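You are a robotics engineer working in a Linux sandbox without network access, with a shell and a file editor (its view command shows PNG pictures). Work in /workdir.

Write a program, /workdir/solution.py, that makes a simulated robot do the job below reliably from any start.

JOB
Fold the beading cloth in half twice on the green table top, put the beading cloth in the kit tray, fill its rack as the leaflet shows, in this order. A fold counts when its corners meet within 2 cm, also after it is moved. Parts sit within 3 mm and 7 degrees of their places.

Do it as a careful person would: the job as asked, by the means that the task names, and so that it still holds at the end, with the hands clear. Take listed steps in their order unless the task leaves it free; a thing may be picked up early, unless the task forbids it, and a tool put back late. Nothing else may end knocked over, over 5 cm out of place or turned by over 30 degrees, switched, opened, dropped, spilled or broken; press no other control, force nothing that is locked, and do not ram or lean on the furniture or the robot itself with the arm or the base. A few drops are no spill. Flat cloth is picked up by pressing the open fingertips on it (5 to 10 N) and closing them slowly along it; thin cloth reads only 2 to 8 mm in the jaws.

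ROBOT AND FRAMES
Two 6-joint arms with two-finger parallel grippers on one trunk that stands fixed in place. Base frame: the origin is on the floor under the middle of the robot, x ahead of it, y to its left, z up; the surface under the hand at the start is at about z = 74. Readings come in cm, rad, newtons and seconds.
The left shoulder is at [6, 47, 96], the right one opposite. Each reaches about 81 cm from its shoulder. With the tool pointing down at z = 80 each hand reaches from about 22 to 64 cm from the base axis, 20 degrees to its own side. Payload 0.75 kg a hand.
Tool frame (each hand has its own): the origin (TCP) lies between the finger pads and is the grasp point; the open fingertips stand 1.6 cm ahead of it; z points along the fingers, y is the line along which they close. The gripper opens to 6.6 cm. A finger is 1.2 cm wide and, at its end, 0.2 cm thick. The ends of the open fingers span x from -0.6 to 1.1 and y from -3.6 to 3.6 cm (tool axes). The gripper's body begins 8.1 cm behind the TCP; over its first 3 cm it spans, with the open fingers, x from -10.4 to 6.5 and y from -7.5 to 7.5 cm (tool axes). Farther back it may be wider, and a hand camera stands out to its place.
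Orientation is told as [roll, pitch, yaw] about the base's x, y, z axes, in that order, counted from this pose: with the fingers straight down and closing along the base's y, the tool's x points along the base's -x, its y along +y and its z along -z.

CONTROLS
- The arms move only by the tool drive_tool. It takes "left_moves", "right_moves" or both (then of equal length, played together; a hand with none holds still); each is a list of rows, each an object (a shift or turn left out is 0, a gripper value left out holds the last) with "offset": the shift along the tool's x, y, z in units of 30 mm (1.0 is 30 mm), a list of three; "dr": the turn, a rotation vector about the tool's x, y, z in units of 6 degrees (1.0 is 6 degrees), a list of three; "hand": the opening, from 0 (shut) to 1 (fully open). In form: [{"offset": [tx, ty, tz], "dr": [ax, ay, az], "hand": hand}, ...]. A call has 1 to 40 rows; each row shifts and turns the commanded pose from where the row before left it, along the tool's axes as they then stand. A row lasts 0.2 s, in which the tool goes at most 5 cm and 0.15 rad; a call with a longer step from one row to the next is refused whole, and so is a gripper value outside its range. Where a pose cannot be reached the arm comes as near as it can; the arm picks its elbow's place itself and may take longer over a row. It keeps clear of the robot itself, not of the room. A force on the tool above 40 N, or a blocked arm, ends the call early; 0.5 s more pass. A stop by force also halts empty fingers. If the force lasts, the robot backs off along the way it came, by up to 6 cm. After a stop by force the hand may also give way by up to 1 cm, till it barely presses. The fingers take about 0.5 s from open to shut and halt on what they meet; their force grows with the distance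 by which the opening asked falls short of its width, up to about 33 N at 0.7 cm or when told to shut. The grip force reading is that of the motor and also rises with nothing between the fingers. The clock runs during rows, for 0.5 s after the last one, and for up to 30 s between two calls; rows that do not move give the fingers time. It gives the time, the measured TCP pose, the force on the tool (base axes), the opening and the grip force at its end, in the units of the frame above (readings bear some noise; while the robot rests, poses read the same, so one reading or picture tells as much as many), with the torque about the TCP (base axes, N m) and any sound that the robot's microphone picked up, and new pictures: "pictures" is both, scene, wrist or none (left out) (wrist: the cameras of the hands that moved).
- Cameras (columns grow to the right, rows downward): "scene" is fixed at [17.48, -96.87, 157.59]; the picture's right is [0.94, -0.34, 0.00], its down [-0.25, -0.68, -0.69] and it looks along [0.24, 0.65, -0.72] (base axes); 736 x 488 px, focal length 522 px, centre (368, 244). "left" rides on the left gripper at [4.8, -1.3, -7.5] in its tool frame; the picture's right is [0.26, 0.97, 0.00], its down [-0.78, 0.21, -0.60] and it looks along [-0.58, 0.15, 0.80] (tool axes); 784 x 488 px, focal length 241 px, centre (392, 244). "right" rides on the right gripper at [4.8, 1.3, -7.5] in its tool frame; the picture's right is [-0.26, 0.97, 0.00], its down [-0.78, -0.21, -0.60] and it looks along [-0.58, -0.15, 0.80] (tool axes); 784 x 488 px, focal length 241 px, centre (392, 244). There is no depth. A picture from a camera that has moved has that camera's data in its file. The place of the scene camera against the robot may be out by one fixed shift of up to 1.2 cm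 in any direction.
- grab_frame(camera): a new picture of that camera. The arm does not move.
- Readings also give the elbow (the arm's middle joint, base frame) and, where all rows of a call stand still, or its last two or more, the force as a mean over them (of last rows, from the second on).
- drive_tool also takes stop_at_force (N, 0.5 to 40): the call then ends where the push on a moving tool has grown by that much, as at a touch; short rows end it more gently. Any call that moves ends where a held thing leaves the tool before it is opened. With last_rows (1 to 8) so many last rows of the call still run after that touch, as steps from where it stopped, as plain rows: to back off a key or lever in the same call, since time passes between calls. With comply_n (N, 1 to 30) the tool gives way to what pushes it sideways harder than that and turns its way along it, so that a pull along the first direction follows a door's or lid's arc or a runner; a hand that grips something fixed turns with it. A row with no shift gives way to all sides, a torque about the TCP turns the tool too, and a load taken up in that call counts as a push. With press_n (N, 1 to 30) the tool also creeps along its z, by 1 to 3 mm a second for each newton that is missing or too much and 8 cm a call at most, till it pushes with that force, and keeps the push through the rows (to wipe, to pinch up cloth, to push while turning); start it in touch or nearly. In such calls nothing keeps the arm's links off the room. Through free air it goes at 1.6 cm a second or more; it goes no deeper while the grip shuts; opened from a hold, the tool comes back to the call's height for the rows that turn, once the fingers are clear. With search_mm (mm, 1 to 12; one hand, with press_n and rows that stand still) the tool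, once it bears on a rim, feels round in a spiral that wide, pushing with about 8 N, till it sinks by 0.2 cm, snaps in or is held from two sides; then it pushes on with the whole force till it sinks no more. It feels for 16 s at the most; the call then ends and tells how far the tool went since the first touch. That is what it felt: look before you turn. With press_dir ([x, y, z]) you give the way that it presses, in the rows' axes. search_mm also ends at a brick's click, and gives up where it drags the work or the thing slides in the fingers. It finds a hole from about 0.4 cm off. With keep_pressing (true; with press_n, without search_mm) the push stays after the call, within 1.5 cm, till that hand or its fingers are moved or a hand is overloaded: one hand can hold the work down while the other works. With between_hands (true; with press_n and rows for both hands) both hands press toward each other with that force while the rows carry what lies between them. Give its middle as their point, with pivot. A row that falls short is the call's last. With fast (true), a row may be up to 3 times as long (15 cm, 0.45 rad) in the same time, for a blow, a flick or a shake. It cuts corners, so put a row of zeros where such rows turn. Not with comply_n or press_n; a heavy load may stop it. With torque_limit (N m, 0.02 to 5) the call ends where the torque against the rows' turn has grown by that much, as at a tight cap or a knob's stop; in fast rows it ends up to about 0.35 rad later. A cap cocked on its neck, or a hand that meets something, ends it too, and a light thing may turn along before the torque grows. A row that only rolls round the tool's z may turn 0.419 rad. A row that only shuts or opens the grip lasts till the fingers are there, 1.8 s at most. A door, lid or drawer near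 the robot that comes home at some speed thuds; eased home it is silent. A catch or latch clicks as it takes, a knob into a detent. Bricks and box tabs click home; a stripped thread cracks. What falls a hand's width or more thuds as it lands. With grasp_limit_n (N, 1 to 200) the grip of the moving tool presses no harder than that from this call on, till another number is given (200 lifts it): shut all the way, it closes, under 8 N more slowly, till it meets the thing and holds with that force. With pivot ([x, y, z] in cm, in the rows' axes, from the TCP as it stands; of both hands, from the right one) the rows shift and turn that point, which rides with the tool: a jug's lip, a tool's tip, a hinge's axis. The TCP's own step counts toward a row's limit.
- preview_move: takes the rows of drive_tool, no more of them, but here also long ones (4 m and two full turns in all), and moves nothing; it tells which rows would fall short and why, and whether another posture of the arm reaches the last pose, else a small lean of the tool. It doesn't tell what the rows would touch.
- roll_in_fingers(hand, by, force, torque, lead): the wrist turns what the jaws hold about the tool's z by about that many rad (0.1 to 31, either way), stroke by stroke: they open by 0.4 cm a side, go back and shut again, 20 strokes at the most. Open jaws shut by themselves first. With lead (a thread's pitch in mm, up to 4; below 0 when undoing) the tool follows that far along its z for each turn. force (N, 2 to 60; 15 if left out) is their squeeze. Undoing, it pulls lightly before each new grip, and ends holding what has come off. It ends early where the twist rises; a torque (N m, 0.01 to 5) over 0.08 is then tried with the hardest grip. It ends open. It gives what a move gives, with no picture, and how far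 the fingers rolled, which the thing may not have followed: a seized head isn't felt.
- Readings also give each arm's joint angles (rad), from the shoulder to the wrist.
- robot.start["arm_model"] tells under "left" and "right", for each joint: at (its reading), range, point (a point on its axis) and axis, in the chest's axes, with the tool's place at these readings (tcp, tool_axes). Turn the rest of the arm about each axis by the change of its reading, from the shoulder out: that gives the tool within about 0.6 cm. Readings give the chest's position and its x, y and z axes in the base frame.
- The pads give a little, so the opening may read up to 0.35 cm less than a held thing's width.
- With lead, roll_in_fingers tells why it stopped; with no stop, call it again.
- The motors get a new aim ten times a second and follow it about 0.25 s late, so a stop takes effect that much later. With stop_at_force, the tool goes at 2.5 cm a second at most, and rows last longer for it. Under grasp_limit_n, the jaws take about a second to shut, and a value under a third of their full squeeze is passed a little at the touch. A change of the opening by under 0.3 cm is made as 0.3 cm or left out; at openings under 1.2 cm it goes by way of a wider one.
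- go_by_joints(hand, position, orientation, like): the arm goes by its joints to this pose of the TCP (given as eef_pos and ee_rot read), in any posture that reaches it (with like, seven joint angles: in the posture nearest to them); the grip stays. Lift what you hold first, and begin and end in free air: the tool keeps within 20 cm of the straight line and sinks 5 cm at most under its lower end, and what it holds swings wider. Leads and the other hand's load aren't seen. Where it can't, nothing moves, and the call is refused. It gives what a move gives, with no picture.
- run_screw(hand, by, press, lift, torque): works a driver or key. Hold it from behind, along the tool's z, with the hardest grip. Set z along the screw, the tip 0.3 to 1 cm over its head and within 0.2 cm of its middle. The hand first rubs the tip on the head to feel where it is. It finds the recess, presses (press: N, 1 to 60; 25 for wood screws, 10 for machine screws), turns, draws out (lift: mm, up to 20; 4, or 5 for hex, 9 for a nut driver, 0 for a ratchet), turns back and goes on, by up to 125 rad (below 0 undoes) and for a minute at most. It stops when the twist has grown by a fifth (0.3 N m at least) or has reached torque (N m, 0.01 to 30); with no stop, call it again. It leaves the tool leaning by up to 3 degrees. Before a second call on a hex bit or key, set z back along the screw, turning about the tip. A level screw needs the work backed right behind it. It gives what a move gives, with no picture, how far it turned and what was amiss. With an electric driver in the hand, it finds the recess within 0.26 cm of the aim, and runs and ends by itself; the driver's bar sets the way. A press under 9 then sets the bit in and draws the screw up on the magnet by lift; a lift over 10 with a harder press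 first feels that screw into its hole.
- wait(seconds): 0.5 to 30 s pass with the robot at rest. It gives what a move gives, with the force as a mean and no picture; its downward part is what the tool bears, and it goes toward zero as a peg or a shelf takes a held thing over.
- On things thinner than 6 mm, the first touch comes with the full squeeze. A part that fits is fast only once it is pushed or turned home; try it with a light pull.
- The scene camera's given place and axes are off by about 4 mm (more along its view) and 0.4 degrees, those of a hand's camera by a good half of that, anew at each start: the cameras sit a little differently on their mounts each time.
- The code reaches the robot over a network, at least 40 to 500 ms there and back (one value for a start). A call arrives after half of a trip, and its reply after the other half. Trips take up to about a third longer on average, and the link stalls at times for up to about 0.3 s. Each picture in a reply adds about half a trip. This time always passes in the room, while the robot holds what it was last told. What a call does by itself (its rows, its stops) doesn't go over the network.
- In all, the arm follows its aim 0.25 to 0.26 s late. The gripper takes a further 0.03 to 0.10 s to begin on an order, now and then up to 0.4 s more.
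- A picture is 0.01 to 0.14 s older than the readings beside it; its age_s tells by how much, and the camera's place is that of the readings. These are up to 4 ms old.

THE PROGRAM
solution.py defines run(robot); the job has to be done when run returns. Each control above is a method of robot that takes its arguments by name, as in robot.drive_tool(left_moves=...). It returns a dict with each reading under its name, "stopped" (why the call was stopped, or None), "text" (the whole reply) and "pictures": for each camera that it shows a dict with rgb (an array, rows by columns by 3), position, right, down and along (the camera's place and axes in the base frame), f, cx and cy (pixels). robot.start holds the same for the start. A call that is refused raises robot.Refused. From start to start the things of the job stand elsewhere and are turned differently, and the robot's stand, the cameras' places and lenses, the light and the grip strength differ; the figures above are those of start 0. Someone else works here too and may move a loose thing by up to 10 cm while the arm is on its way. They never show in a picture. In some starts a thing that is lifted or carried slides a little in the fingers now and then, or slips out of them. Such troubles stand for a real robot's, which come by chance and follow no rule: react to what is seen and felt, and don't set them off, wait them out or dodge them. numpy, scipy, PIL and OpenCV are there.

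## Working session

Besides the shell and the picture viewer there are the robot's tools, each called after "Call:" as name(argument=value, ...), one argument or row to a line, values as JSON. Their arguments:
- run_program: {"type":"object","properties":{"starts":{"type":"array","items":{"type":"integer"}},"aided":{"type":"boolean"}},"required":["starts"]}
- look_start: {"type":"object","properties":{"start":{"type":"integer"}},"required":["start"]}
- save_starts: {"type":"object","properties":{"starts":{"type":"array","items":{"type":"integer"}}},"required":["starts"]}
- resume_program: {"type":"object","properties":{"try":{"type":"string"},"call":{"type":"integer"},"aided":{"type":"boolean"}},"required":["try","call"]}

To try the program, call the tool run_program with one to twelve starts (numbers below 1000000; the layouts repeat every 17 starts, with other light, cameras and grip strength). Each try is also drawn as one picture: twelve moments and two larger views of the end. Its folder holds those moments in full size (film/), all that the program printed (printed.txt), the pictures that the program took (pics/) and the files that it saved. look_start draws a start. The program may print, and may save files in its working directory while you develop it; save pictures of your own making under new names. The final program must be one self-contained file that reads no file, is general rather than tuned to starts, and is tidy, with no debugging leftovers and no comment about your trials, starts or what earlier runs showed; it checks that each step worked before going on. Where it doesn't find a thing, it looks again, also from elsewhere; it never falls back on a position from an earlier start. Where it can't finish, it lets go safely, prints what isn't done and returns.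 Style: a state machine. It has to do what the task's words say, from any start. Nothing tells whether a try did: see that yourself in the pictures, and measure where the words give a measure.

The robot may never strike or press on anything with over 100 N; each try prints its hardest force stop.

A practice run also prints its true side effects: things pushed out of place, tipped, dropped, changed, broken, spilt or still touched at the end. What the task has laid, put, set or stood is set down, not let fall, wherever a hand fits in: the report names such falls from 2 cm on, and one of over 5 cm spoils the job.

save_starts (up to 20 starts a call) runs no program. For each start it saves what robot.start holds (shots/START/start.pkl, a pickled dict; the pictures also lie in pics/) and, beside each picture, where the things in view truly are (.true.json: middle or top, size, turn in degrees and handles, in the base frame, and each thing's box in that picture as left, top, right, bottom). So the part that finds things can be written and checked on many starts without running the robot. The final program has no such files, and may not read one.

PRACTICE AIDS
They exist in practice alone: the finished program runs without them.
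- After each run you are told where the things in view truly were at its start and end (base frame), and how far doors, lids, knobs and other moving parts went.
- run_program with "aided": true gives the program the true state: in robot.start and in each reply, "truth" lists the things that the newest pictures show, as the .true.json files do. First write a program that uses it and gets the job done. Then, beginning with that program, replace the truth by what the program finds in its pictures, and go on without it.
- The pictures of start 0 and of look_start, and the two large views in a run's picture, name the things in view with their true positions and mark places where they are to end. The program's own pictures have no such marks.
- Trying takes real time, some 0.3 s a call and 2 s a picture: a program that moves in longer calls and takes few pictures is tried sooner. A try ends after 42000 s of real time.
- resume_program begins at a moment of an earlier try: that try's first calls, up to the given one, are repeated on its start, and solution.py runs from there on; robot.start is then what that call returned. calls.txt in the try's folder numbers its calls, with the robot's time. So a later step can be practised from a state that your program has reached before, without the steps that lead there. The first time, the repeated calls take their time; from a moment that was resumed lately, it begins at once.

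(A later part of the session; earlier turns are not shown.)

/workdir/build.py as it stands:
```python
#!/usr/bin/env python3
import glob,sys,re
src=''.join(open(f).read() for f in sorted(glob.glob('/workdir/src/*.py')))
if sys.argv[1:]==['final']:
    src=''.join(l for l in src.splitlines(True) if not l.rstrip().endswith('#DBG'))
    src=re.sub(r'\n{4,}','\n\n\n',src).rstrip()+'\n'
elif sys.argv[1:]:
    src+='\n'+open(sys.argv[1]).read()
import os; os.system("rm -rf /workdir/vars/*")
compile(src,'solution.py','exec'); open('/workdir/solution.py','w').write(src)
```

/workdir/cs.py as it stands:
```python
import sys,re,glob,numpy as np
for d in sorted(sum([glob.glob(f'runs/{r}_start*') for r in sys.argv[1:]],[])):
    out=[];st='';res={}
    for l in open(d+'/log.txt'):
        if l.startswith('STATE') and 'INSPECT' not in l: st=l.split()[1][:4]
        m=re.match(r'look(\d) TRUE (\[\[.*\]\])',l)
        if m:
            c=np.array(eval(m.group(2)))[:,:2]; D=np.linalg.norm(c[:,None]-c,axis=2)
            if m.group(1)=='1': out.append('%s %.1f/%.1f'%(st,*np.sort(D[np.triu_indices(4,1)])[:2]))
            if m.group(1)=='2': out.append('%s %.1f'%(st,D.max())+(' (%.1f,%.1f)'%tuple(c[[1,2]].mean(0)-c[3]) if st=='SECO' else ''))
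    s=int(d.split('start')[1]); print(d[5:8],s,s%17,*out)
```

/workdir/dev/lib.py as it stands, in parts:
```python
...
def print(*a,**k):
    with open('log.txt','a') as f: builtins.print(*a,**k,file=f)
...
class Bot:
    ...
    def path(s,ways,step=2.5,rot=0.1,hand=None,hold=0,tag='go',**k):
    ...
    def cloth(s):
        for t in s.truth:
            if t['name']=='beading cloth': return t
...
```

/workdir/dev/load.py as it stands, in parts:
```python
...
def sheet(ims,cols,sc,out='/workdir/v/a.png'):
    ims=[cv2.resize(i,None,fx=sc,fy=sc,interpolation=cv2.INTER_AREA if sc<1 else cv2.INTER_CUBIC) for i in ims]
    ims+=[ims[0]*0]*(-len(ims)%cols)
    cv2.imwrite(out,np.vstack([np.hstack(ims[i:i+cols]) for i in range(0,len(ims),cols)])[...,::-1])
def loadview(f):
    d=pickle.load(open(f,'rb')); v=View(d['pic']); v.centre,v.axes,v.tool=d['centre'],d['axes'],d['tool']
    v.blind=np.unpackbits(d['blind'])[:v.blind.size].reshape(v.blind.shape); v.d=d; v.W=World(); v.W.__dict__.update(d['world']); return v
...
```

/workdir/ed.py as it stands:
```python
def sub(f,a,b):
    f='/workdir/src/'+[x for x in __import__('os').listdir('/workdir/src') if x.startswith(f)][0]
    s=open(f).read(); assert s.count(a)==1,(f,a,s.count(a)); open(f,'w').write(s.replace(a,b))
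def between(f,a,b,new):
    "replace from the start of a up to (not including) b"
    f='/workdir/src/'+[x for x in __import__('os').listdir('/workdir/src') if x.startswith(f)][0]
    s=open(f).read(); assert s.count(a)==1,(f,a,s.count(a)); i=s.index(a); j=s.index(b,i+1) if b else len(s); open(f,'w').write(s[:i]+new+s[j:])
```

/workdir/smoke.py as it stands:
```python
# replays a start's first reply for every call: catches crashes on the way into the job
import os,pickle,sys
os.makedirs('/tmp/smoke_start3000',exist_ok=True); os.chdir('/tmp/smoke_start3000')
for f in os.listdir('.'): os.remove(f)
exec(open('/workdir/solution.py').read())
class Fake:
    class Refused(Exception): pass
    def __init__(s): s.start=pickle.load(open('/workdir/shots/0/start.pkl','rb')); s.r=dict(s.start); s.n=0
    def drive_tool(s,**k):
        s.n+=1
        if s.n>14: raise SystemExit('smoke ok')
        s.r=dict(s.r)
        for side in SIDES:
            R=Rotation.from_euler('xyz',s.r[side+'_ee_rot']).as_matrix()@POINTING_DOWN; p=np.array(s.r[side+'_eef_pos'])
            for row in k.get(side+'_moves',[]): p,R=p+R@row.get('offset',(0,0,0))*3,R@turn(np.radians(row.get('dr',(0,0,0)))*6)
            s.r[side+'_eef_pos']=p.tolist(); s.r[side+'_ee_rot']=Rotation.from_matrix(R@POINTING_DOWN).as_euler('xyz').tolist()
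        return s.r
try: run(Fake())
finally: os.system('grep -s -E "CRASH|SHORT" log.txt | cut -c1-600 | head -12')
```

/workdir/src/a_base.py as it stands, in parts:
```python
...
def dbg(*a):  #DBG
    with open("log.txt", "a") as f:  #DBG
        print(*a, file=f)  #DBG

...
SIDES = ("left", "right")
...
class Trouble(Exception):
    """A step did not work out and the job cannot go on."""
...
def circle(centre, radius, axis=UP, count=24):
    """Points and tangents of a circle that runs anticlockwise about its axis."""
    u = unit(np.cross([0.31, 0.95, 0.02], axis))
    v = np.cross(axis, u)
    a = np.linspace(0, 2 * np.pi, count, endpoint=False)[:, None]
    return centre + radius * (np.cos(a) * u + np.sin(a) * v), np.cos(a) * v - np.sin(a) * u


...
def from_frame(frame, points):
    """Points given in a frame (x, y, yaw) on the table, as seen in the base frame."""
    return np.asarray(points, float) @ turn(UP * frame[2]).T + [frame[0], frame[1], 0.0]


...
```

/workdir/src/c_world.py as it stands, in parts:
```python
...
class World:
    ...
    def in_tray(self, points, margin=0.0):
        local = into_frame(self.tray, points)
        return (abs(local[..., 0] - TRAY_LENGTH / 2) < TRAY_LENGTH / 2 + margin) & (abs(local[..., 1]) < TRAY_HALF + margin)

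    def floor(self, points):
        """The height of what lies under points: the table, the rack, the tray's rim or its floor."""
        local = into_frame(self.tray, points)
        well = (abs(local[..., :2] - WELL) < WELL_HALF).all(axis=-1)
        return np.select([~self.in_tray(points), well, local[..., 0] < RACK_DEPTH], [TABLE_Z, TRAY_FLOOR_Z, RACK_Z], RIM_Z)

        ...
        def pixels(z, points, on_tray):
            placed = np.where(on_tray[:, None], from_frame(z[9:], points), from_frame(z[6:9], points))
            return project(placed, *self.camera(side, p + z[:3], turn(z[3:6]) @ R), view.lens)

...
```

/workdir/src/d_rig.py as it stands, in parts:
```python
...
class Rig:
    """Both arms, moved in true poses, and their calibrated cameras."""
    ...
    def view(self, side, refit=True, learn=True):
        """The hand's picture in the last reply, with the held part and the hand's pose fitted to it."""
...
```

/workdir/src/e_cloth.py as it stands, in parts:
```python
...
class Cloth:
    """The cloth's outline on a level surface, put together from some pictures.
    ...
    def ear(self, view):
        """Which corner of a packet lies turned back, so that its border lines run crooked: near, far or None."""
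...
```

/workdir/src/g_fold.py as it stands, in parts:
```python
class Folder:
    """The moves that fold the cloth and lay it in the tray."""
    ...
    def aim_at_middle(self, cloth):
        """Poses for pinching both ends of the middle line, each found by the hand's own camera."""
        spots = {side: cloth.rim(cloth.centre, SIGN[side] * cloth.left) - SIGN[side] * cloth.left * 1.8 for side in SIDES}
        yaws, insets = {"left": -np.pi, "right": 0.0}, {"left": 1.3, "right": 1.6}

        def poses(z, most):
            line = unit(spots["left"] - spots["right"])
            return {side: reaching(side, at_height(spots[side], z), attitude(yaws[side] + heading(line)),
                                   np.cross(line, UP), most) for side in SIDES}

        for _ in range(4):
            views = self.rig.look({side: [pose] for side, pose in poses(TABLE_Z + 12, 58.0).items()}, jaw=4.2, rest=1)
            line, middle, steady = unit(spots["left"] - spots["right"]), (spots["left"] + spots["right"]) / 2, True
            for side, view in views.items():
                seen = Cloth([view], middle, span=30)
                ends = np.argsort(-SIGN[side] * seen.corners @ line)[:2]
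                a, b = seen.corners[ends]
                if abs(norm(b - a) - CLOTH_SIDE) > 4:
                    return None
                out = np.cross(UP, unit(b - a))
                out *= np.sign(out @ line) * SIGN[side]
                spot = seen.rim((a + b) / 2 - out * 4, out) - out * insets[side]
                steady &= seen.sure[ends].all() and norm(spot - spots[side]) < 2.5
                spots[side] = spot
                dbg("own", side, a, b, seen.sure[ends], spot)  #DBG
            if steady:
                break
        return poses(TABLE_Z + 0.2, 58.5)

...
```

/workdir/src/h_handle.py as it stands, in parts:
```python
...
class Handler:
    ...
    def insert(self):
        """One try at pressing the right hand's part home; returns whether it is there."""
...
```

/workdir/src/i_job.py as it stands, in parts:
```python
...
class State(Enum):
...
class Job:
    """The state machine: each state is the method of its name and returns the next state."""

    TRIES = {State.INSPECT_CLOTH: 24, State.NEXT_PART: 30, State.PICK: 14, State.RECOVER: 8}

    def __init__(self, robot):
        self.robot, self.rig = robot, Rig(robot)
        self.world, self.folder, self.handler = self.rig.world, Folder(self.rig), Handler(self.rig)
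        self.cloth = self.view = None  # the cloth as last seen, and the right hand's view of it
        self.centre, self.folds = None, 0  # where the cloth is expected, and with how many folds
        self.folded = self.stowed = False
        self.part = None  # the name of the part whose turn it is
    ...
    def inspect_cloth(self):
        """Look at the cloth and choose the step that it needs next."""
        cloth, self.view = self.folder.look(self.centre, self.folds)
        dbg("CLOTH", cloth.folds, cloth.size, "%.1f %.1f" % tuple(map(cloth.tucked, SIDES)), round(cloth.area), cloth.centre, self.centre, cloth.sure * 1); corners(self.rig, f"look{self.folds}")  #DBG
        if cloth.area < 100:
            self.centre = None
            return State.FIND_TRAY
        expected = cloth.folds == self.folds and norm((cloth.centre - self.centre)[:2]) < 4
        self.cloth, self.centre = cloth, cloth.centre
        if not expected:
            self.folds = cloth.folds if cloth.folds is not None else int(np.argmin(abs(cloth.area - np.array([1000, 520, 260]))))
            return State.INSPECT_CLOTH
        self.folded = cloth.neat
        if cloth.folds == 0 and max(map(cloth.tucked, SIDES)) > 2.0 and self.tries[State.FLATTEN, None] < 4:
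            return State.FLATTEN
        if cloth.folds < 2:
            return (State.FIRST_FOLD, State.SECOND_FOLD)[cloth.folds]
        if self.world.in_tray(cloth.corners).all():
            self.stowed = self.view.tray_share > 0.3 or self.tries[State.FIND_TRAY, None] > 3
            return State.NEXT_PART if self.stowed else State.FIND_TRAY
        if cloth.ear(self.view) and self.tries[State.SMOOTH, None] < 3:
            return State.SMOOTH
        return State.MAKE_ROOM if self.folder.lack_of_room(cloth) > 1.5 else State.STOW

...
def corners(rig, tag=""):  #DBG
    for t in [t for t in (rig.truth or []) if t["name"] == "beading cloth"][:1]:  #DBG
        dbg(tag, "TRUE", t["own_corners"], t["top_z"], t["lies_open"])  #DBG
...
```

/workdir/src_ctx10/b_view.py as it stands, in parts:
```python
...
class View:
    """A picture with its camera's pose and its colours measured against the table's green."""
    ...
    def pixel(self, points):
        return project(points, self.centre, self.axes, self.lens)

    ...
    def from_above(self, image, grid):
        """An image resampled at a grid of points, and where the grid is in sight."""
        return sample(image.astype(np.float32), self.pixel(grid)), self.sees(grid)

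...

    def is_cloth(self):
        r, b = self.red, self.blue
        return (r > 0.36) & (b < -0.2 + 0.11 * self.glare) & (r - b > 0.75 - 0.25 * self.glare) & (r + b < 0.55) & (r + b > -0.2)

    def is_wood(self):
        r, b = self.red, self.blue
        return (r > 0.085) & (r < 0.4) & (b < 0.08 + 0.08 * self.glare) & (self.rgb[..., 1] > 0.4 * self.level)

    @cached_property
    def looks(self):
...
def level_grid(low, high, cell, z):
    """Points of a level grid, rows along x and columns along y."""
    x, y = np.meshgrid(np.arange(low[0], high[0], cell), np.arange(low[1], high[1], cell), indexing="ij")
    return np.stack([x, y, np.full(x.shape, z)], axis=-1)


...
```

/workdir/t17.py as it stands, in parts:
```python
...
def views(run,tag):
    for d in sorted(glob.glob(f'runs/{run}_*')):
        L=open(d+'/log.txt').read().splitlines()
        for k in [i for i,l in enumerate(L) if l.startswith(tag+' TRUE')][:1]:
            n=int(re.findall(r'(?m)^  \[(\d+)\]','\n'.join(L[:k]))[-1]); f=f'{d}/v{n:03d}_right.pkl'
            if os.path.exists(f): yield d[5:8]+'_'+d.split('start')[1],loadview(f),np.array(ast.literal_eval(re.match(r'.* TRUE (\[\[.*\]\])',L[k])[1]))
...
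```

```bash
cd /workdir; python3 cs.py 040; for s in 4006 5009; do echo $s; grep -E "^(STATE F[LI][AR]|CLOTH|PINCH|EVEN)" runs/040_start$s/log.txt | sed -e 's/  */ /g' -e 's/, 74\.[0-9]//g' -e 's/TRUE//' -e 's/[][,]//g' | cut -c1-62 | head -26 | tr '\n' ';' | sed 's/STATE/\n/g'; echo; done; grep -h EVEN runs/040_start50*/log.txt | tr '\n' ';' | sed 's/EVEN //g;s/left/l/g;s/right/r/g'; for d in runs/040_* runs/037_*; do echo $(echo $d | cut -c6-8,15-) $(grep -h LAID $d/log.txt | sed 's/  */ /g') $(python3 cs.py ${d:5:3} | grep " ${d:14} " | grep -o '(.*)'); done
```

```text
040 4006 11 FIRS 1.0/1.1 SECO 1.7 (-0.2,1.4) MAKE 1.7 STOW 1.0
040 5000 2 FIRS 1.1/1.1 SECO 1.4 (0.4,0.9) MAKE 1.4 STOW 1.3 STOW 1.3
040 5001 3 FIRS 0.9/0.9 SECO 0.9 (-0.1,0.4) MAKE 0.9 STOW 0.9
040 5002 4 FIRS 0.7/0.9 SECO 1.0 (0.1,0.8) MAKE 0.9 STOW 1.0
040 5003 5 FIRS 0.8/0.9 SECO 0.9 (-0.2,0.6) MAKE 0.8 STOW 0.8
040 5004 6 FIRS 0.9/0.9 SECO 1.5 (0.1,1.3) MAKE 1.5 STOW 0.8
040 5005 7 FIRS 0.9/0.9 SECO 1.0 (0.1,0.2) MAKE 1.0 STOW 1.3
040 5006 8 FIRS 0.9/1.0 SECO 0.9 (-0.1,0.5) MAKE 0.9 STOW 0.9
040 5007 9 FIRS 0.9/1.0 SECO 0.9 (0.1,0.4) MAKE 0.9 STOW 1.2
040 5008 10 FIRS 0.9/1.1 SECO 1.3 (-0.2,1.0) MAKE 1.3 STOW 0.8
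040 5009 11 FIRS 0.5/0.7 SECO 1.2 (0.0,1.0) MAKE 1.2 STOW 0.5
040 5010 12 FIRS 0.9/0.9 SECO 1.0 (-0.2,0.6) STOW 1.2
4006

 FIRST_FOLD ;EVEN left 27.5 3.5;PINCH 8 False;PINCH  35.9 16.8 35.9 -15.6 64.4 -15.6 63.1 16.7 75.6 0.9;CLOTH 0 31.65 33.3  4.7 0.6 938 48.03 0.59 74.1  48.83 -0.56 7;
 FLATTEN ;CLOTH 0 32.43 32.91 1.5 0.5 988 47.14 0.55 74.1  48.03 0.59 74;
 FIRST_FOLD ;EVEN left 25.7 3.1;PINCH 22 False;PINCH  35.3 17.9 33.6 -14.4 62.0 -15.3 60.2 17.0 75.7 0.88;CLOTH 0 31.99 33.71 4.7 0.2 946 46.25 1.1 74.1  47.14 0.55 74.;
 FLATTEN ;CLOTH 0 32.12 33.89 4.7 0.1 953 46.24 1.14 74.1  46.25 1.1 74.;
 FLATTEN ;CLOTH 0 32.68 33.35 1.2 0.6 989 44.1 1.29 74.1  46.24 1.14 74.;
 FIRST_FOLD ;EVEN left 28.8 0.0;EVEN right 28.5 -0.3;PINCH 44 True;PINCH  29.3 17.1 31.3 -15.3 59.5 -14.5 57.1 17.8 75.7 0.9;CLOTH 1 17.08 32.67 16.3 16.3 493 41.45 -4.78 74.3  42.13 -4.5;CLOTH 2 16.79 16.68 16.4 15.4 254 40.68 -2.62 74.8  40.85 -4.1;CLOTH 2 16.74 16.81 16.2 15.5 258 40.41 0.99 74.8  40.68 1.63 ;CLOTH 2 16.49 16.68 16.5 15.7 249  53.53 -36.11 75.3   54.88 -;
5009

 FIRST_FOLD ;EVEN left 25.2 5.6;PINCH 9 False;PINCH  38.4 17.2 36.1 -14.8 64.5 -15.5 62.9 16.7 76.5 0.87;CLOTH 0 31.35 33.75 8.2 1.0 887 49.06 0.86 74.1  48.8 -0.43 74;
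 FLATTEN ;CLOTH 0 31.83 34.22 4.9 0.4 944 48.18 0.66 74.1  49.06 0.86 74;
 FLATTEN ;CLOTH 0 32.59 33.39 0.8 0.8 994 45.19 1.09 74.1  48.18 0.66 74;
 FIRST_FOLD ;EVEN left 28.8 0.2;EVEN right 28.1 -0.3;PINCH 32 True;PINCH  29.6 15.6 33.5 -16.5 61.4 -13.5 57.1 18.5 75.8 0.9;CLOTH 1 17.09 32.21 16.3 16.4 484 41.66 -4.63 74.3  42.16 -4.5;CLOTH 2 16.62 16.81 16.3 15.7 256 41.96 -2.88 74.8  41.89 -4.1;CLOTH 2 16.73 16.59 16.4 15.5 254 41.52 1.03 74.8  41.96 1.93 ;CLOTH 2 19.27 16.4  16.1 15.7 258  53.89 -35.39 75.3   54.91 -;
l 28.2 0.4;r 28.5 -0.1;l 28.4 0.2;r 28.7 -0.5;l 28.1 0.3;r 28.5 -0.3;l 28.5 0.3;r 29.4 -0.6;l 28.3 0.3;r 28.5 -0.3;l 28.2 0.4;r 28.6 -0.4;l 28.5 0.3;r 28.3 -0.1;l 28.3 0.3;r 28.6 -0.2;l 28.0 0.4;r 28.2 -0.4;l 25.2 5.6;l 28.8 0.2;r 28.1 -0.3;l 28.3 0.5;r 28.1 -0.3;0404006 LAID [-0.17 -0.02 1.53] [-0.23 0.6 -0.13] bite 4.05 (-0.2,1.4)
0405000 LAID [-0. -0.04 1.76] [-0.07 -0.18 0.14] bite 4.05 (0.4,0.9)
0405001 LAID [-0.02 -0.22 1.68] [ 0.1 -0.22 0.21] bite 4.17 (-0.1,0.4)
0405002 LAID [ 0.18 -0. 1.73] [-0.12 -0.02 -0.29] bite 4.18 (0.1,0.8)
0405003 LAID [ 0.15 -0.08 1.7 ] [ 0.13 -0.16 0.03] bite 4.12 (-0.2,0.6)
0405004 LAID [ 0.11 -0.1 1.69] [ 0.1 -0.55 -0.17] bite 4.29 (0.1,1.3)
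0405005 LAID [0. 0.05 1.74] [-0.11 0.07 0.08] bite 4.10 (0.1,0.2)
0405006 LAID [0.01 0. 1.66] [-0.15 0.26 -0.16] bite 4.25 (-0.1,0.5)
0405007 LAID [0.03 0.08 1.74] [-0.24 0.18 -0.07] bite 4.18 (0.1,0.4)
0405008 LAID [-0.06 -0.23 1.54] [-0.42 0.11 0.04] bite 4.11 (-0.2,1.0)
0405009 LAID [0.11 0.04 1.81] [ 0.25 -0.49 -0.18] bite 4.21 (0.0,1.0)
0405010 LAID [0.06 0.05 1.63] [ 0.12 0.05 -0.15] bite 4.10 (-0.2,0.6)
0373019 LAID [0.13 0.09 1.9 ] [ 0.6 0.01 -0.33] bite 4.19 (-0.7,1.4)
0373022 LAID [-0.02 0.02 1.75] [ 0.17 -0.07 0. ] bite 4.08 (-0.5,1.3)
0374002 LAID [0.24 0.05 1.69] [ 0. -0.58 -0.3 ] bite 4.01 (0.1,0.2)
0374006 LAID [0.04 0.26 1.83] [ 0.34 -0.29 0.18] bite 4.20 (1.3,2.9)
0374010 LAID [ 0.04 -0.03 1.72] [-0.13 -0.01 -0.12] bite 4.11 (-0.4,0.2)
0374013 LAID [-0.06 0.43 1.62] [ 0.23 -0.24 0.09] bite 4.23 (0.3,1.1)
0374023 LAID [ 0. -0. 1.86] [ 0.24 -0.25 -0.11] bite 4.14 (-0.4,1.0)
0374040 LAID [-0.17 0.46 1.45] [ 0.19 0.01 -0.07] bite 4.18 (-0.0,0.5)
```

```bash
cd /workdir; grep -E "^(STATE|CLOTH)" runs/040_start5000/log.txt | tail -7 | sed 's/  */ /g' | cut -c1-100; cat > t43.py <<'E'
import sys,glob,re; sys.path.insert(0,'dev'); from load import *
ims=[]
for a in sys.argv[2:]:
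    s,k=a.split(':'); v=loadview(sorted(glob.glob(f'runs/{sys.argv[1]}_start{s}/v*_right.pkl'))[int(k)])
    c=np.array([t for t in v.d['truth'] if t['name']=='beading cloth'][0]['centre']); C=Cloth([v],c,float(v.W.floor(c))+.8,span=26)
    im=v.rgb.astype(np.uint8).copy(); im[v.is_cloth()&(np.indices(im.shape[:2]).sum(0)%2==0)]=(255,0,255)
    for u in v.pixel(C.edge): cv2.circle(im,tuple(np.round(u).astype(int).tolist()),1,(0,0,255),-1)
    ims.append(im[:330,130:654]); print(a,C.size,C.area,C.folds)
sheet(ims,3,0.9)
E
python3 t43.py 040 5000:-2 5000:-1 5009:-1
```

```text
CLOTH 2 [17.1 16.2] 15.5 15.9 251 [36.1 6.07 74.8 ] [36.26 7.08 74.8 ] [1 0 1 1]
STATE STOW 
STATE INSPECT_CLOTH 
CLOTH None [16.65 16.35] 15.6 16.6 178 [ 43.39 -30.25 75.3 ] [ 44.84 -30.1 74. ] [0 0 1 0]
STATE INSPECT_CLOTH 
CLOTH 2 [16.95 16.35] 15.2 16.7 239 [ 43.39 -30.23 75.3 ] [ 43.39 -30.25 75.3 ] [1 1 1 0]
STATE NEXT_PART 
5000:-2 [16.65 16.35] 176.08499999999998 None
5000:-1 [16.95 16.35] 238.635 2
5009:-1 [19.33 16.47] 259.59375 2
```

View /workdir/v/a.png

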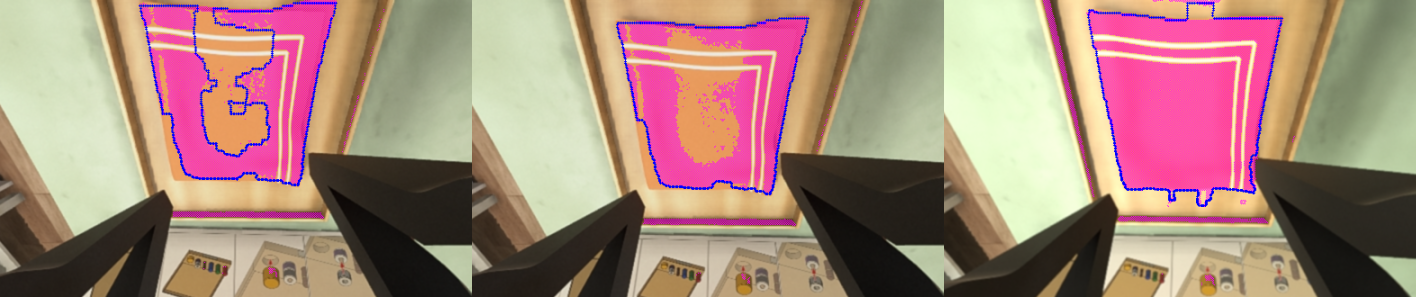

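```bash
cd /workdir; cat > t44.py <<'E'
import sys,glob,re; sys.path.insert(0,'dev'); from load import *
for d in sorted(glob.glob('runs/040_start*')+glob.glob('runs/037_start*')):
    L=open(d+'/log.txt').read(); L=L[:L.index('STATE NEXT_PART')]; n=int(re.findall(r'\[(\d+)\] t',L)[-1]); v=loadview(f'{d}/v{n:03d}_right.pkl')
    c=np.array([t for t in v.d['truth'] if t['name']=='beading cloth'][0]['centre'])
    g=level_grid(c[:2]-[4,6.5],c[:2]+[6.5,4],0.2,75.3); r,s=v.from_above(v.red,g); b,_=v.from_above(v.blue,g); r,b=r[s],b[s]
    g=from_frame(v.W.tray,level_grid((8,-11.5),(31.5,11.5),0.15,74.8)); m=(abs(g-c)[...,:2].max(-1)>9.6); R,s=v.from_above(v.red,g); B,_=v.from_above(v.blue,g); R,B=R[s&m],B[s&m]
    P=lambda x,*q:' '.join('%5.2f'%t for t in np.percentile(x,q))
    print(d[-4:],'cloth r',P(r,3,50),'b',P(b,50,97),'r+b',P(r+b,3,50),'| wood r',P(R,50,90,98),'b',P(B,50,10,2),'r+b',P(R+B,50,2,98),'glare %.2f'%v.glare[v.is_cloth()].mean())
E
python3 t44.py
```

```text
3019 cloth r  0.58  0.62 b -0.45 -0.41 r+b  0.15  0.18 | wood r  0.28  0.35  0.41 b -0.17 -0.24 -0.36 r+b  0.11  0.05  0.23 glare 0.87
3022 cloth r  0.54  0.56 b -0.42 -0.39 r+b  0.09  0.13 | wood r  0.26  0.30  0.33 b -0.17 -0.24 -0.27 r+b  0.09  0.04  0.18 glare 0.00
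4002 cloth r  0.67  0.69 b -0.59 -0.57 r+b  0.07  0.10 | wood r  0.28  0.33  0.38 b -0.18 -0.25 -0.31 r+b  0.09  0.05  0.16 glare 0.00
4006 cloth r  0.71  0.77 b -0.57 -0.55 r+b  0.14  0.20 | wood r  0.26  0.33  0.38 b -0.12 -0.21 -0.26 r+b  0.14  0.08  0.22 glare 0.44
4010 cloth r  0.67  0.69 b -0.60 -0.58 r+b  0.07  0.09 | wood r  0.26  0.33  0.37 b -0.16 -0.24 -0.30 r+b  0.11  0.06  0.16 glare 0.00
4013 cloth r  0.68  0.70 b -0.59 -0.58 r+b  0.09  0.11 | wood r  0.27  0.32  0.37 b -0.16 -0.23 -0.28 r+b  0.11  0.07  0.17 glare 0.00
4023 cloth r  0.46  0.49 b -0.33 -0.30 r+b  0.12  0.15 | wood r  0.25  0.30  0.33 b -0.15 -0.24 -0.27 r+b  0.09  0.04  0.18 glare 0.00
4040 cloth r  0.69  0.70 b -0.58 -0.56 r+b  0.10  0.13 | wood r  0.27  0.33  0.38 b -0.16 -0.24 -0.30 r+b  0.11  0.06  0.17 glare 0.00
4006 cloth r  0.69  0.71 b -0.57 -0.55 r+b  0.11  0.14 | wood r  0.26  0.32  0.37 b -0.15 -0.23 -0.26 r+b  0.12  0.08  0.22 glare 0.12
5000 cloth r  0.44  0.45 b -0.31 -0.29 r+b  0.13  0.14 | wood r  0.24  0.29  0.33 b -0.16 -0.24 -0.28 r+b  0.07  0.03  0.14 glare 0.00
5001 cloth r  0.65  0.67 b -0.57 -0.52 r+b  0.07  0.11 | wood r  0.28  0.32  0.37 b -0.19 -0.25 -0.30 r+b  0.09  0.04  0.14 glare 0.08
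5002 cloth r  0.64  0.67 b -0.58 -0.52 r+b  0.07  0.09 | wood r  0.27  0.33  0.41 b -0.17 -0.25 -0.41 r+b  0.10  0.00  0.16 glare 0.00
5003 cloth r  0.54  0.59 b -0.44 -0.39 r+b  0.07  0.13 | wood r  0.26  0.30  0.35 b -0.17 -0.24 -0.28 r+b  0.09  0.03  0.16 glare 0.09
5004 cloth r  0.69  0.71 b -0.60 -0.58 r+b  0.09  0.11 | wood r  0.27  0.32  0.36 b -0.18 -0.23 -0.28 r+b  0.10  0.05  0.15 glare 0.00
5005 cloth r  0.70  0.72 b -0.59 -0.57 r+b  0.11  0.13 | wood r  0.29  0.32  0.40 b -0.20 -0.24 -0.36 r+b  0.08  0.03  0.15 glare 0.00
5006 cloth r  0.64  0.66 b -0.57 -0.52 r+b  0.07  0.09 | wood r  0.28  0.34  0.40 b -0.22 -0.27 -0.37 r+b  0.07  0.02  0.11 glare 0.05
5007 cloth r  0.53  0.57 b -0.43 -0.38 r+b  0.08  0.14 | wood r  0.26  0.33  0.41 b -0.18 -0.26 -0.40 r+b  0.08  0.01  0.14 glare 0.00
5008 cloth r  0.66  0.68 b -0.59 -0.57 r+b  0.07  0.09 | wood r  0.27  0.33  0.43 b -0.19 -0.25 -0.40 r+b  0.09  0.03  0.17 glare 0.00
5009 cloth r  0.60  0.65 b -0.48 -0.43 r+b  0.16  0.17 | wood r  0.30  0.35  0.38 b -0.16 -0.24 -0.28 r+b  0.15  0.05  0.27 glare 0.85
5010 cloth r  0.69  0.70 b -0.60 -0.59 r+b  0.08  0.10 | wood r  0.28  0.35  0.42 b -0.18 -0.26 -0.39 r+b  0.11  0.03  0.16 glare 0.00
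```

```bash
cd /workdir; grep -n "is_cloth\|cloth" src/c_world.py src/f_parts.py | cut -c1-170; cat > t45.py <<'E'
import sys,glob,re; sys.path.insert(0,'dev'); from load import *
def old(v):
    r,b=v.red,v.blue
    return (r > 0.36) & (b < -0.2 + 0.11 * v.glare) & (r - b > 0.75 - 0.25 * v.glare) & (r + b < 0.55) & (r + b > -0.2)
def new(v):
    r,b=v.red,v.blue; depth=r-b
    orange=(r>0.33)&(b<-0.2+0.11*v.glare)&(abs(r+b-0.175)<0.375)
    body=cv2.erode((orange&(depth>0.6)).astype(np.uint8),np.ones((9,9),np.uint8))>0
    usual=np.median(depth[body]) if body.sum()>500 else 1.25
    v.usual=usual
    return orange&(depth>0.57+0.22*(usual-0.57)-0.08*v.glare)
res=[]
F=[(f,None) for f in sorted(glob.glob('shots/*/start.pkl'))]
def big(m): return int(cv2.morphologyEx(m.astype(np.uint8),cv2.MORPH_OPEN,np.ones((4,4),np.uint8)).sum())
def do(name,v):
    a,b=old(v),new(v); res.append((big(a&~b),big(b&~a),int(a.sum()),round(float(v.usual),2),round(float(v.glare[a].mean()) if a.any() else 0,2),name))
for f,_ in F:
    st=pickle.load(open(f,'rb'))
    for s in SIDES: do(f+':'+s,View(st['pictures'][s]))
for d in glob.glob('runs/0[34][7890]_start*')+glob.glob('runs/031_start*'):
    for f in sorted(glob.glob(d+'/pics/0[0-5]*_[lr]*.png')):
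        do(f,View(dict(f=241,cx=392,cy=244,position=[0,0,0],right=[1,0,0],down=[0,1,0],along=[0,0,1],rgb=cv2.imread(f)[...,::-1])))
print(len(res)); print(*sorted(res)[::-1][:6],sep='\n'); print(); print(*sorted(res,key=lambda t:-t[1])[:8],sep='\n'); print(sorted(t[3] for t in res)[:12])
def pic(n):
    if ':' in n: f,s=n.split(':'); return View(pickle.load(open(f,'rb'))['pictures'][s])
    return View(dict(f=241,cx=392,cy=244,position=[0,0,0],right=[1,0,0],down=[0,1,0],along=[0,0,1],rgb=cv2.imread(n)[...,::-1]))
ims=[]
for t in sorted(res)[::-1][:3]+sorted(res,key=lambda t:-t[1])[:6]:
    v=pic(t[-1]); a,b=old(v),new(v); im=v.rgb.astype(np.uint8).copy(); im[a&~b]=(0,0,255); im[b&~a]=(255,0,255); ims.append(im)
sheet(ims,3,0.55)
E
python3 t45.py
```

```text
src/c_world.py:176:        table, cloth = view.is_table().astype(np.float32), view.is_cloth().astype(np.float32)
src/c_world.py:186:            good &= (sample(cloth, inner) < 0.5) | (kind == "hole")
src/c_world.py:188:                good &= (sample(table, inner) > 0.5) & (sample(table, outer) < 0.5) & (sample(cloth, outer) < 0.5)
src/c_world.py:206:            unclear = (view.rgb.max(axis=2) < 0.35 * view.level) | (view.rgb[..., 1] > 248) | view.is_cloth()
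967
(1624, 20, 30432, 1.5, 0.34, 'shots/2015/start.pkl:right')
(1460, 0, 75180, 1.35, 0.53, 'runs/040_start5006/pics/028_right.png')
(618, 0, 48484, 1.17, 0.9, 'runs/040_start5006/pics/003_left.png')
(494, 0, 49513, 1.31, 0.39, 'runs/040_start5009/pics/003_left.png')
(408, 0, 40121, 1.35, 0.85, 'shots/2012/start.pkl:left')
(390, 0, 50809, 1.32, 0.79, 'runs/039_start4008/pics/003_left.png')

(0, 2025, 27969, 0.98, 0.0, 'runs/040_start5000/pics/038_right.png')
(0, 1081, 58921, 1.06, 0.0, 'runs/040_start5000/pics/018_right.png')
(0, 1043, 64777, 1.02, 0.01, 'runs/038_start4023/pics/031_right.png')
(0, 1011, 64376, 1.02, 0.0, 'runs/038_start4023/pics/034_right.png')
(0, 998, 64893, 1.02, 0.0, 'runs/038_start4023/pics/027_right.png')
(0, 985, 64369, 1.02, 0.0, 'runs/038_start4023/pics/018_right.png')
(0, 984, 64195, 1.02, 0.0, 'runs/038_start4023/pics/042_right.png')
(0, 977, 63553, 1.03, 0.0, 'runs/038_start4023/pics/017_right.png')
[0.93, 0.93, 0.93, 0.95, 0.96, 0.97, 0.98, 0.98, 0.98, 0.98, 0.98, 0.99]
```

View /workdir/v/a.png

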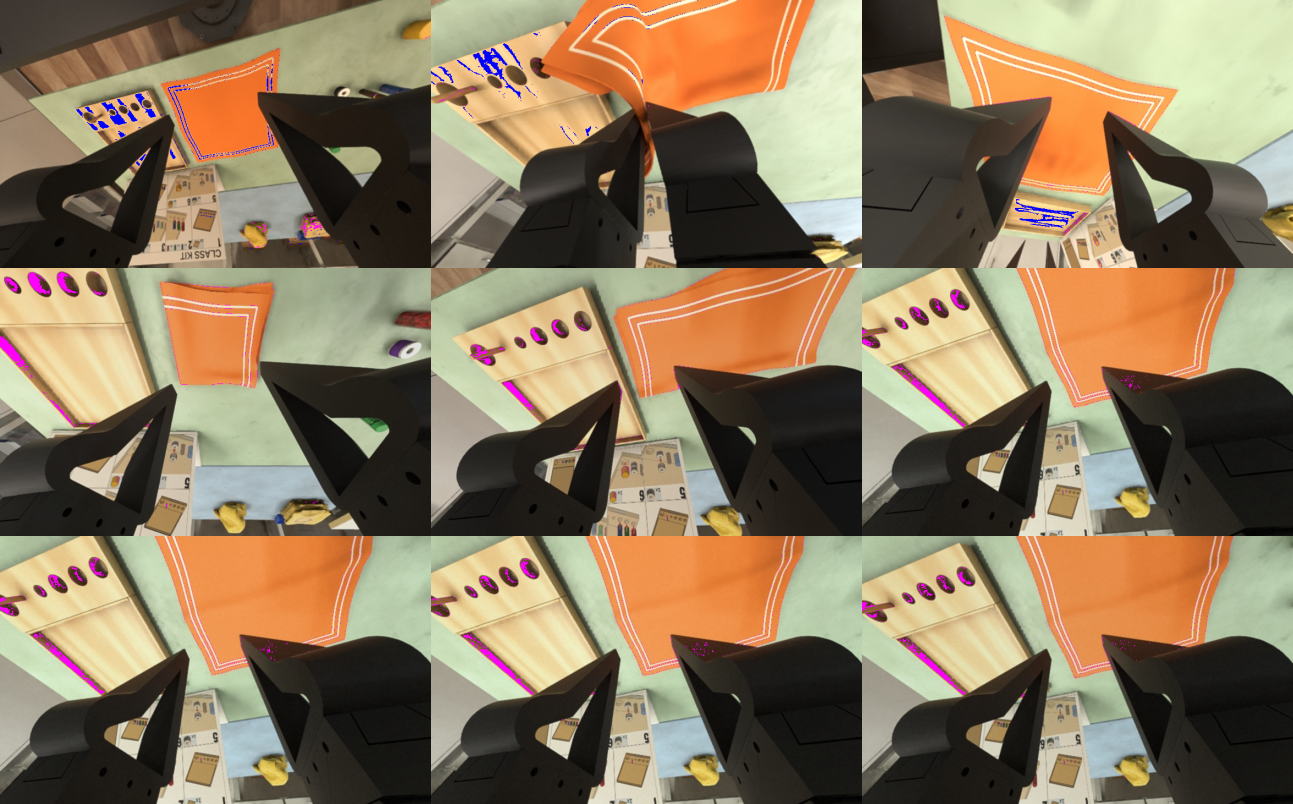

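```bash
cd /workdir; ls runs/031_start103/pics | wc -l; python3 - <<'E'
from ed import *
between('b','    def is_cloth(self):','    def is_wood','''    def is_cloth(self):
        """Orange that is deeper than the tray's wood; a sheen on the cloth lowers the bar for bright pixels."""
        r, b = self.red, self.blue
        orange, depth = (r > 0.33) & (b < -0.2 + 0.11 * self.glare) & (r + b < 0.55) & (r + b > -0.2), r - b
        body = cv2.erode((orange & (depth > 0.6)).astype(np.uint8), np.ones((9, 9), np.uint8)) > 0
        usual = np.median(depth[body]) if body.sum() > 500 else 1.25
        return orange & (depth > np.where(self.rgb[..., 0] < 0.9 * self.level, 0.78, 0.445 + 0.22 * usual - 0.08 * self.glare))

''')
s=open('t45.py').read(); i=s.index('def new(v)'); j=s.index('res=[]')
open('t45.py','w').write(s[:i]+'def new(v):\n    v.usual=1; return v.is_cloth()\n'+s[j:])
E
python3 t45.py | cut -c1-90 | sed -n '2,4p;9,12p'; cat > t46.py <<'E'
import sys,glob,re; sys.path.insert(0,'dev'); from load import *
out=[]
for d in sorted(glob.glob('runs/040_start*')+glob.glob('runs/037_start*')):
    L=open(d+'/log.txt').read(); L=L[:L.index('STATE NEXT_PART')]; n=int(re.findall(r'\[(\d+)\] t',L)[-1]); v=loadview(f'{d}/v{n:03d}_right.pkl')
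    c=np.array([t for t in v.d['truth'] if t['name']=='beading cloth'][0]['centre']); C=Cloth([v],c,float(v.W.floor(c))+.8,span=26)
    out.append('%s %.1f %.1f %.0f'%(d[-4:],*C.size,C.area))
print(*out,sep='; ')
E
python3 t46.py;  python3 t43.py 040 5000:-2 5009:-1
```

```text
0
(1624, 20, 30432, 1.0, 0.34, 'shots/2015/start.pkl:right')
(1601, 0, 75180, 1.0, 0.53, 'runs/040_start5006/pics/028_right.png')
(648, 0, 48484, 1.0, 0.9, 'runs/040_start5006/pics/003_left.png')
(0, 759, 53091, 1.0, 0.0, 'runs/040_start5005/pics/018_left.png')
(0, 448, 58101, 1.0, 0.91, 'runs/039_start4023/pics/033_left.png')
(0, 423, 29057, 1.0, 0.0, 'runs/040_start5005/pics/037_right.png')
(0, 328, 29855, 1.0, 0.02, 'runs/040_start5005/pics/044_right.png')
3019 16.4 17.2 253; 3022 17.0 17.0 260; 4002 16.6 16.2 248; 4006 17.5 17.4 266; 4010 16.5 16.3 248; 4013 16.3 16.1 246; 4023 16.3 17.4 257; 4040 16.3 16.1 246; 4006 16.5 16.6 249; 5000 17.2 16.3 255; 5001 16.3 16.5 252; 5002 16.3 16.3 245; 5003 16.7 16.5 253; 5004 16.3 16.7 249; 5005 16.3 16.3 248; 5006 16.4 16.6 248; 5007 16.3 16.2 246; 5008 16.0 17.1 244; 5009 16.6 16.6 251; 5010 16.2 16.4 245
5000:-2 [16.8  16.35] 253.99124999999998 2
5009:-1 [16.56 16.62] 250.7625 2ls: cannot access 'runs/031_start103/pics': No such file or directory
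```

```bash
cd /workdir; python3 - <<'E'
from ed import *
between('i','        self.folded = cloth.neat\n','        if cloth.ear(self.view) and','''        if cloth.folds == 0 and max(map(cloth.tucked, SIDES)) > 2.0:
            return State.FLATTEN
        if cloth.folds < 2:
            return (State.FIRST_FOLD, State.SECOND_FOLD)[cloth.folds]
        if self.world.in_tray(cloth.corners).all():
            self.folded &= cloth.neat
            self.stowed = self.view.tray_share > 0.3 or self.tries[State.FIND_TRAY, None] > 3
            return State.NEXT_PART if self.stowed else State.FIND_TRAY
        self.folded = cloth.neat
''')
sub('i','TRIES = {State.INSPECT_CLOTH: 24, State.NEXT_PART','TRIES = {State.INSPECT_CLOTH: 36, State.FLATTEN: 10, State.NEXT_PART')
sub('g','{"left": 1.3, "right": 1.6}','{"left": 1.7, "right": 1.6}')
E
cat > e26.py <<'E'
_press=Rig.press
def press(self,rows,force,**o):
    if 'comply_n' in o and len(rows)==2:
        r=_press(self,rows,force,pictures='wrist',**o); corners(self,'PRESSED'); return r
    return _press(self,rows,force,**o)
Rig.press=press
_gather=Folder.gather
def gather(self,grips):
    ok=_gather(self,grips); dbg('PINCH',self.rig.calls,ok); corners(self.rig,'PINCH')
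    if not ok: raise Trouble('bad pinch')
    return ok
Folder.gather=gather
Job.second_fold=lambda self: State.FINISH
Job.finish=lambda self: None
E
./build.py e26.py; python3 lint.py; OMP_NUM_THREADS=1 python3 smoke.py
```

```text
unused ['info', 'pairs', 'why']
long [1921]
Stopping: the step 'find tray' keeps failing.
```

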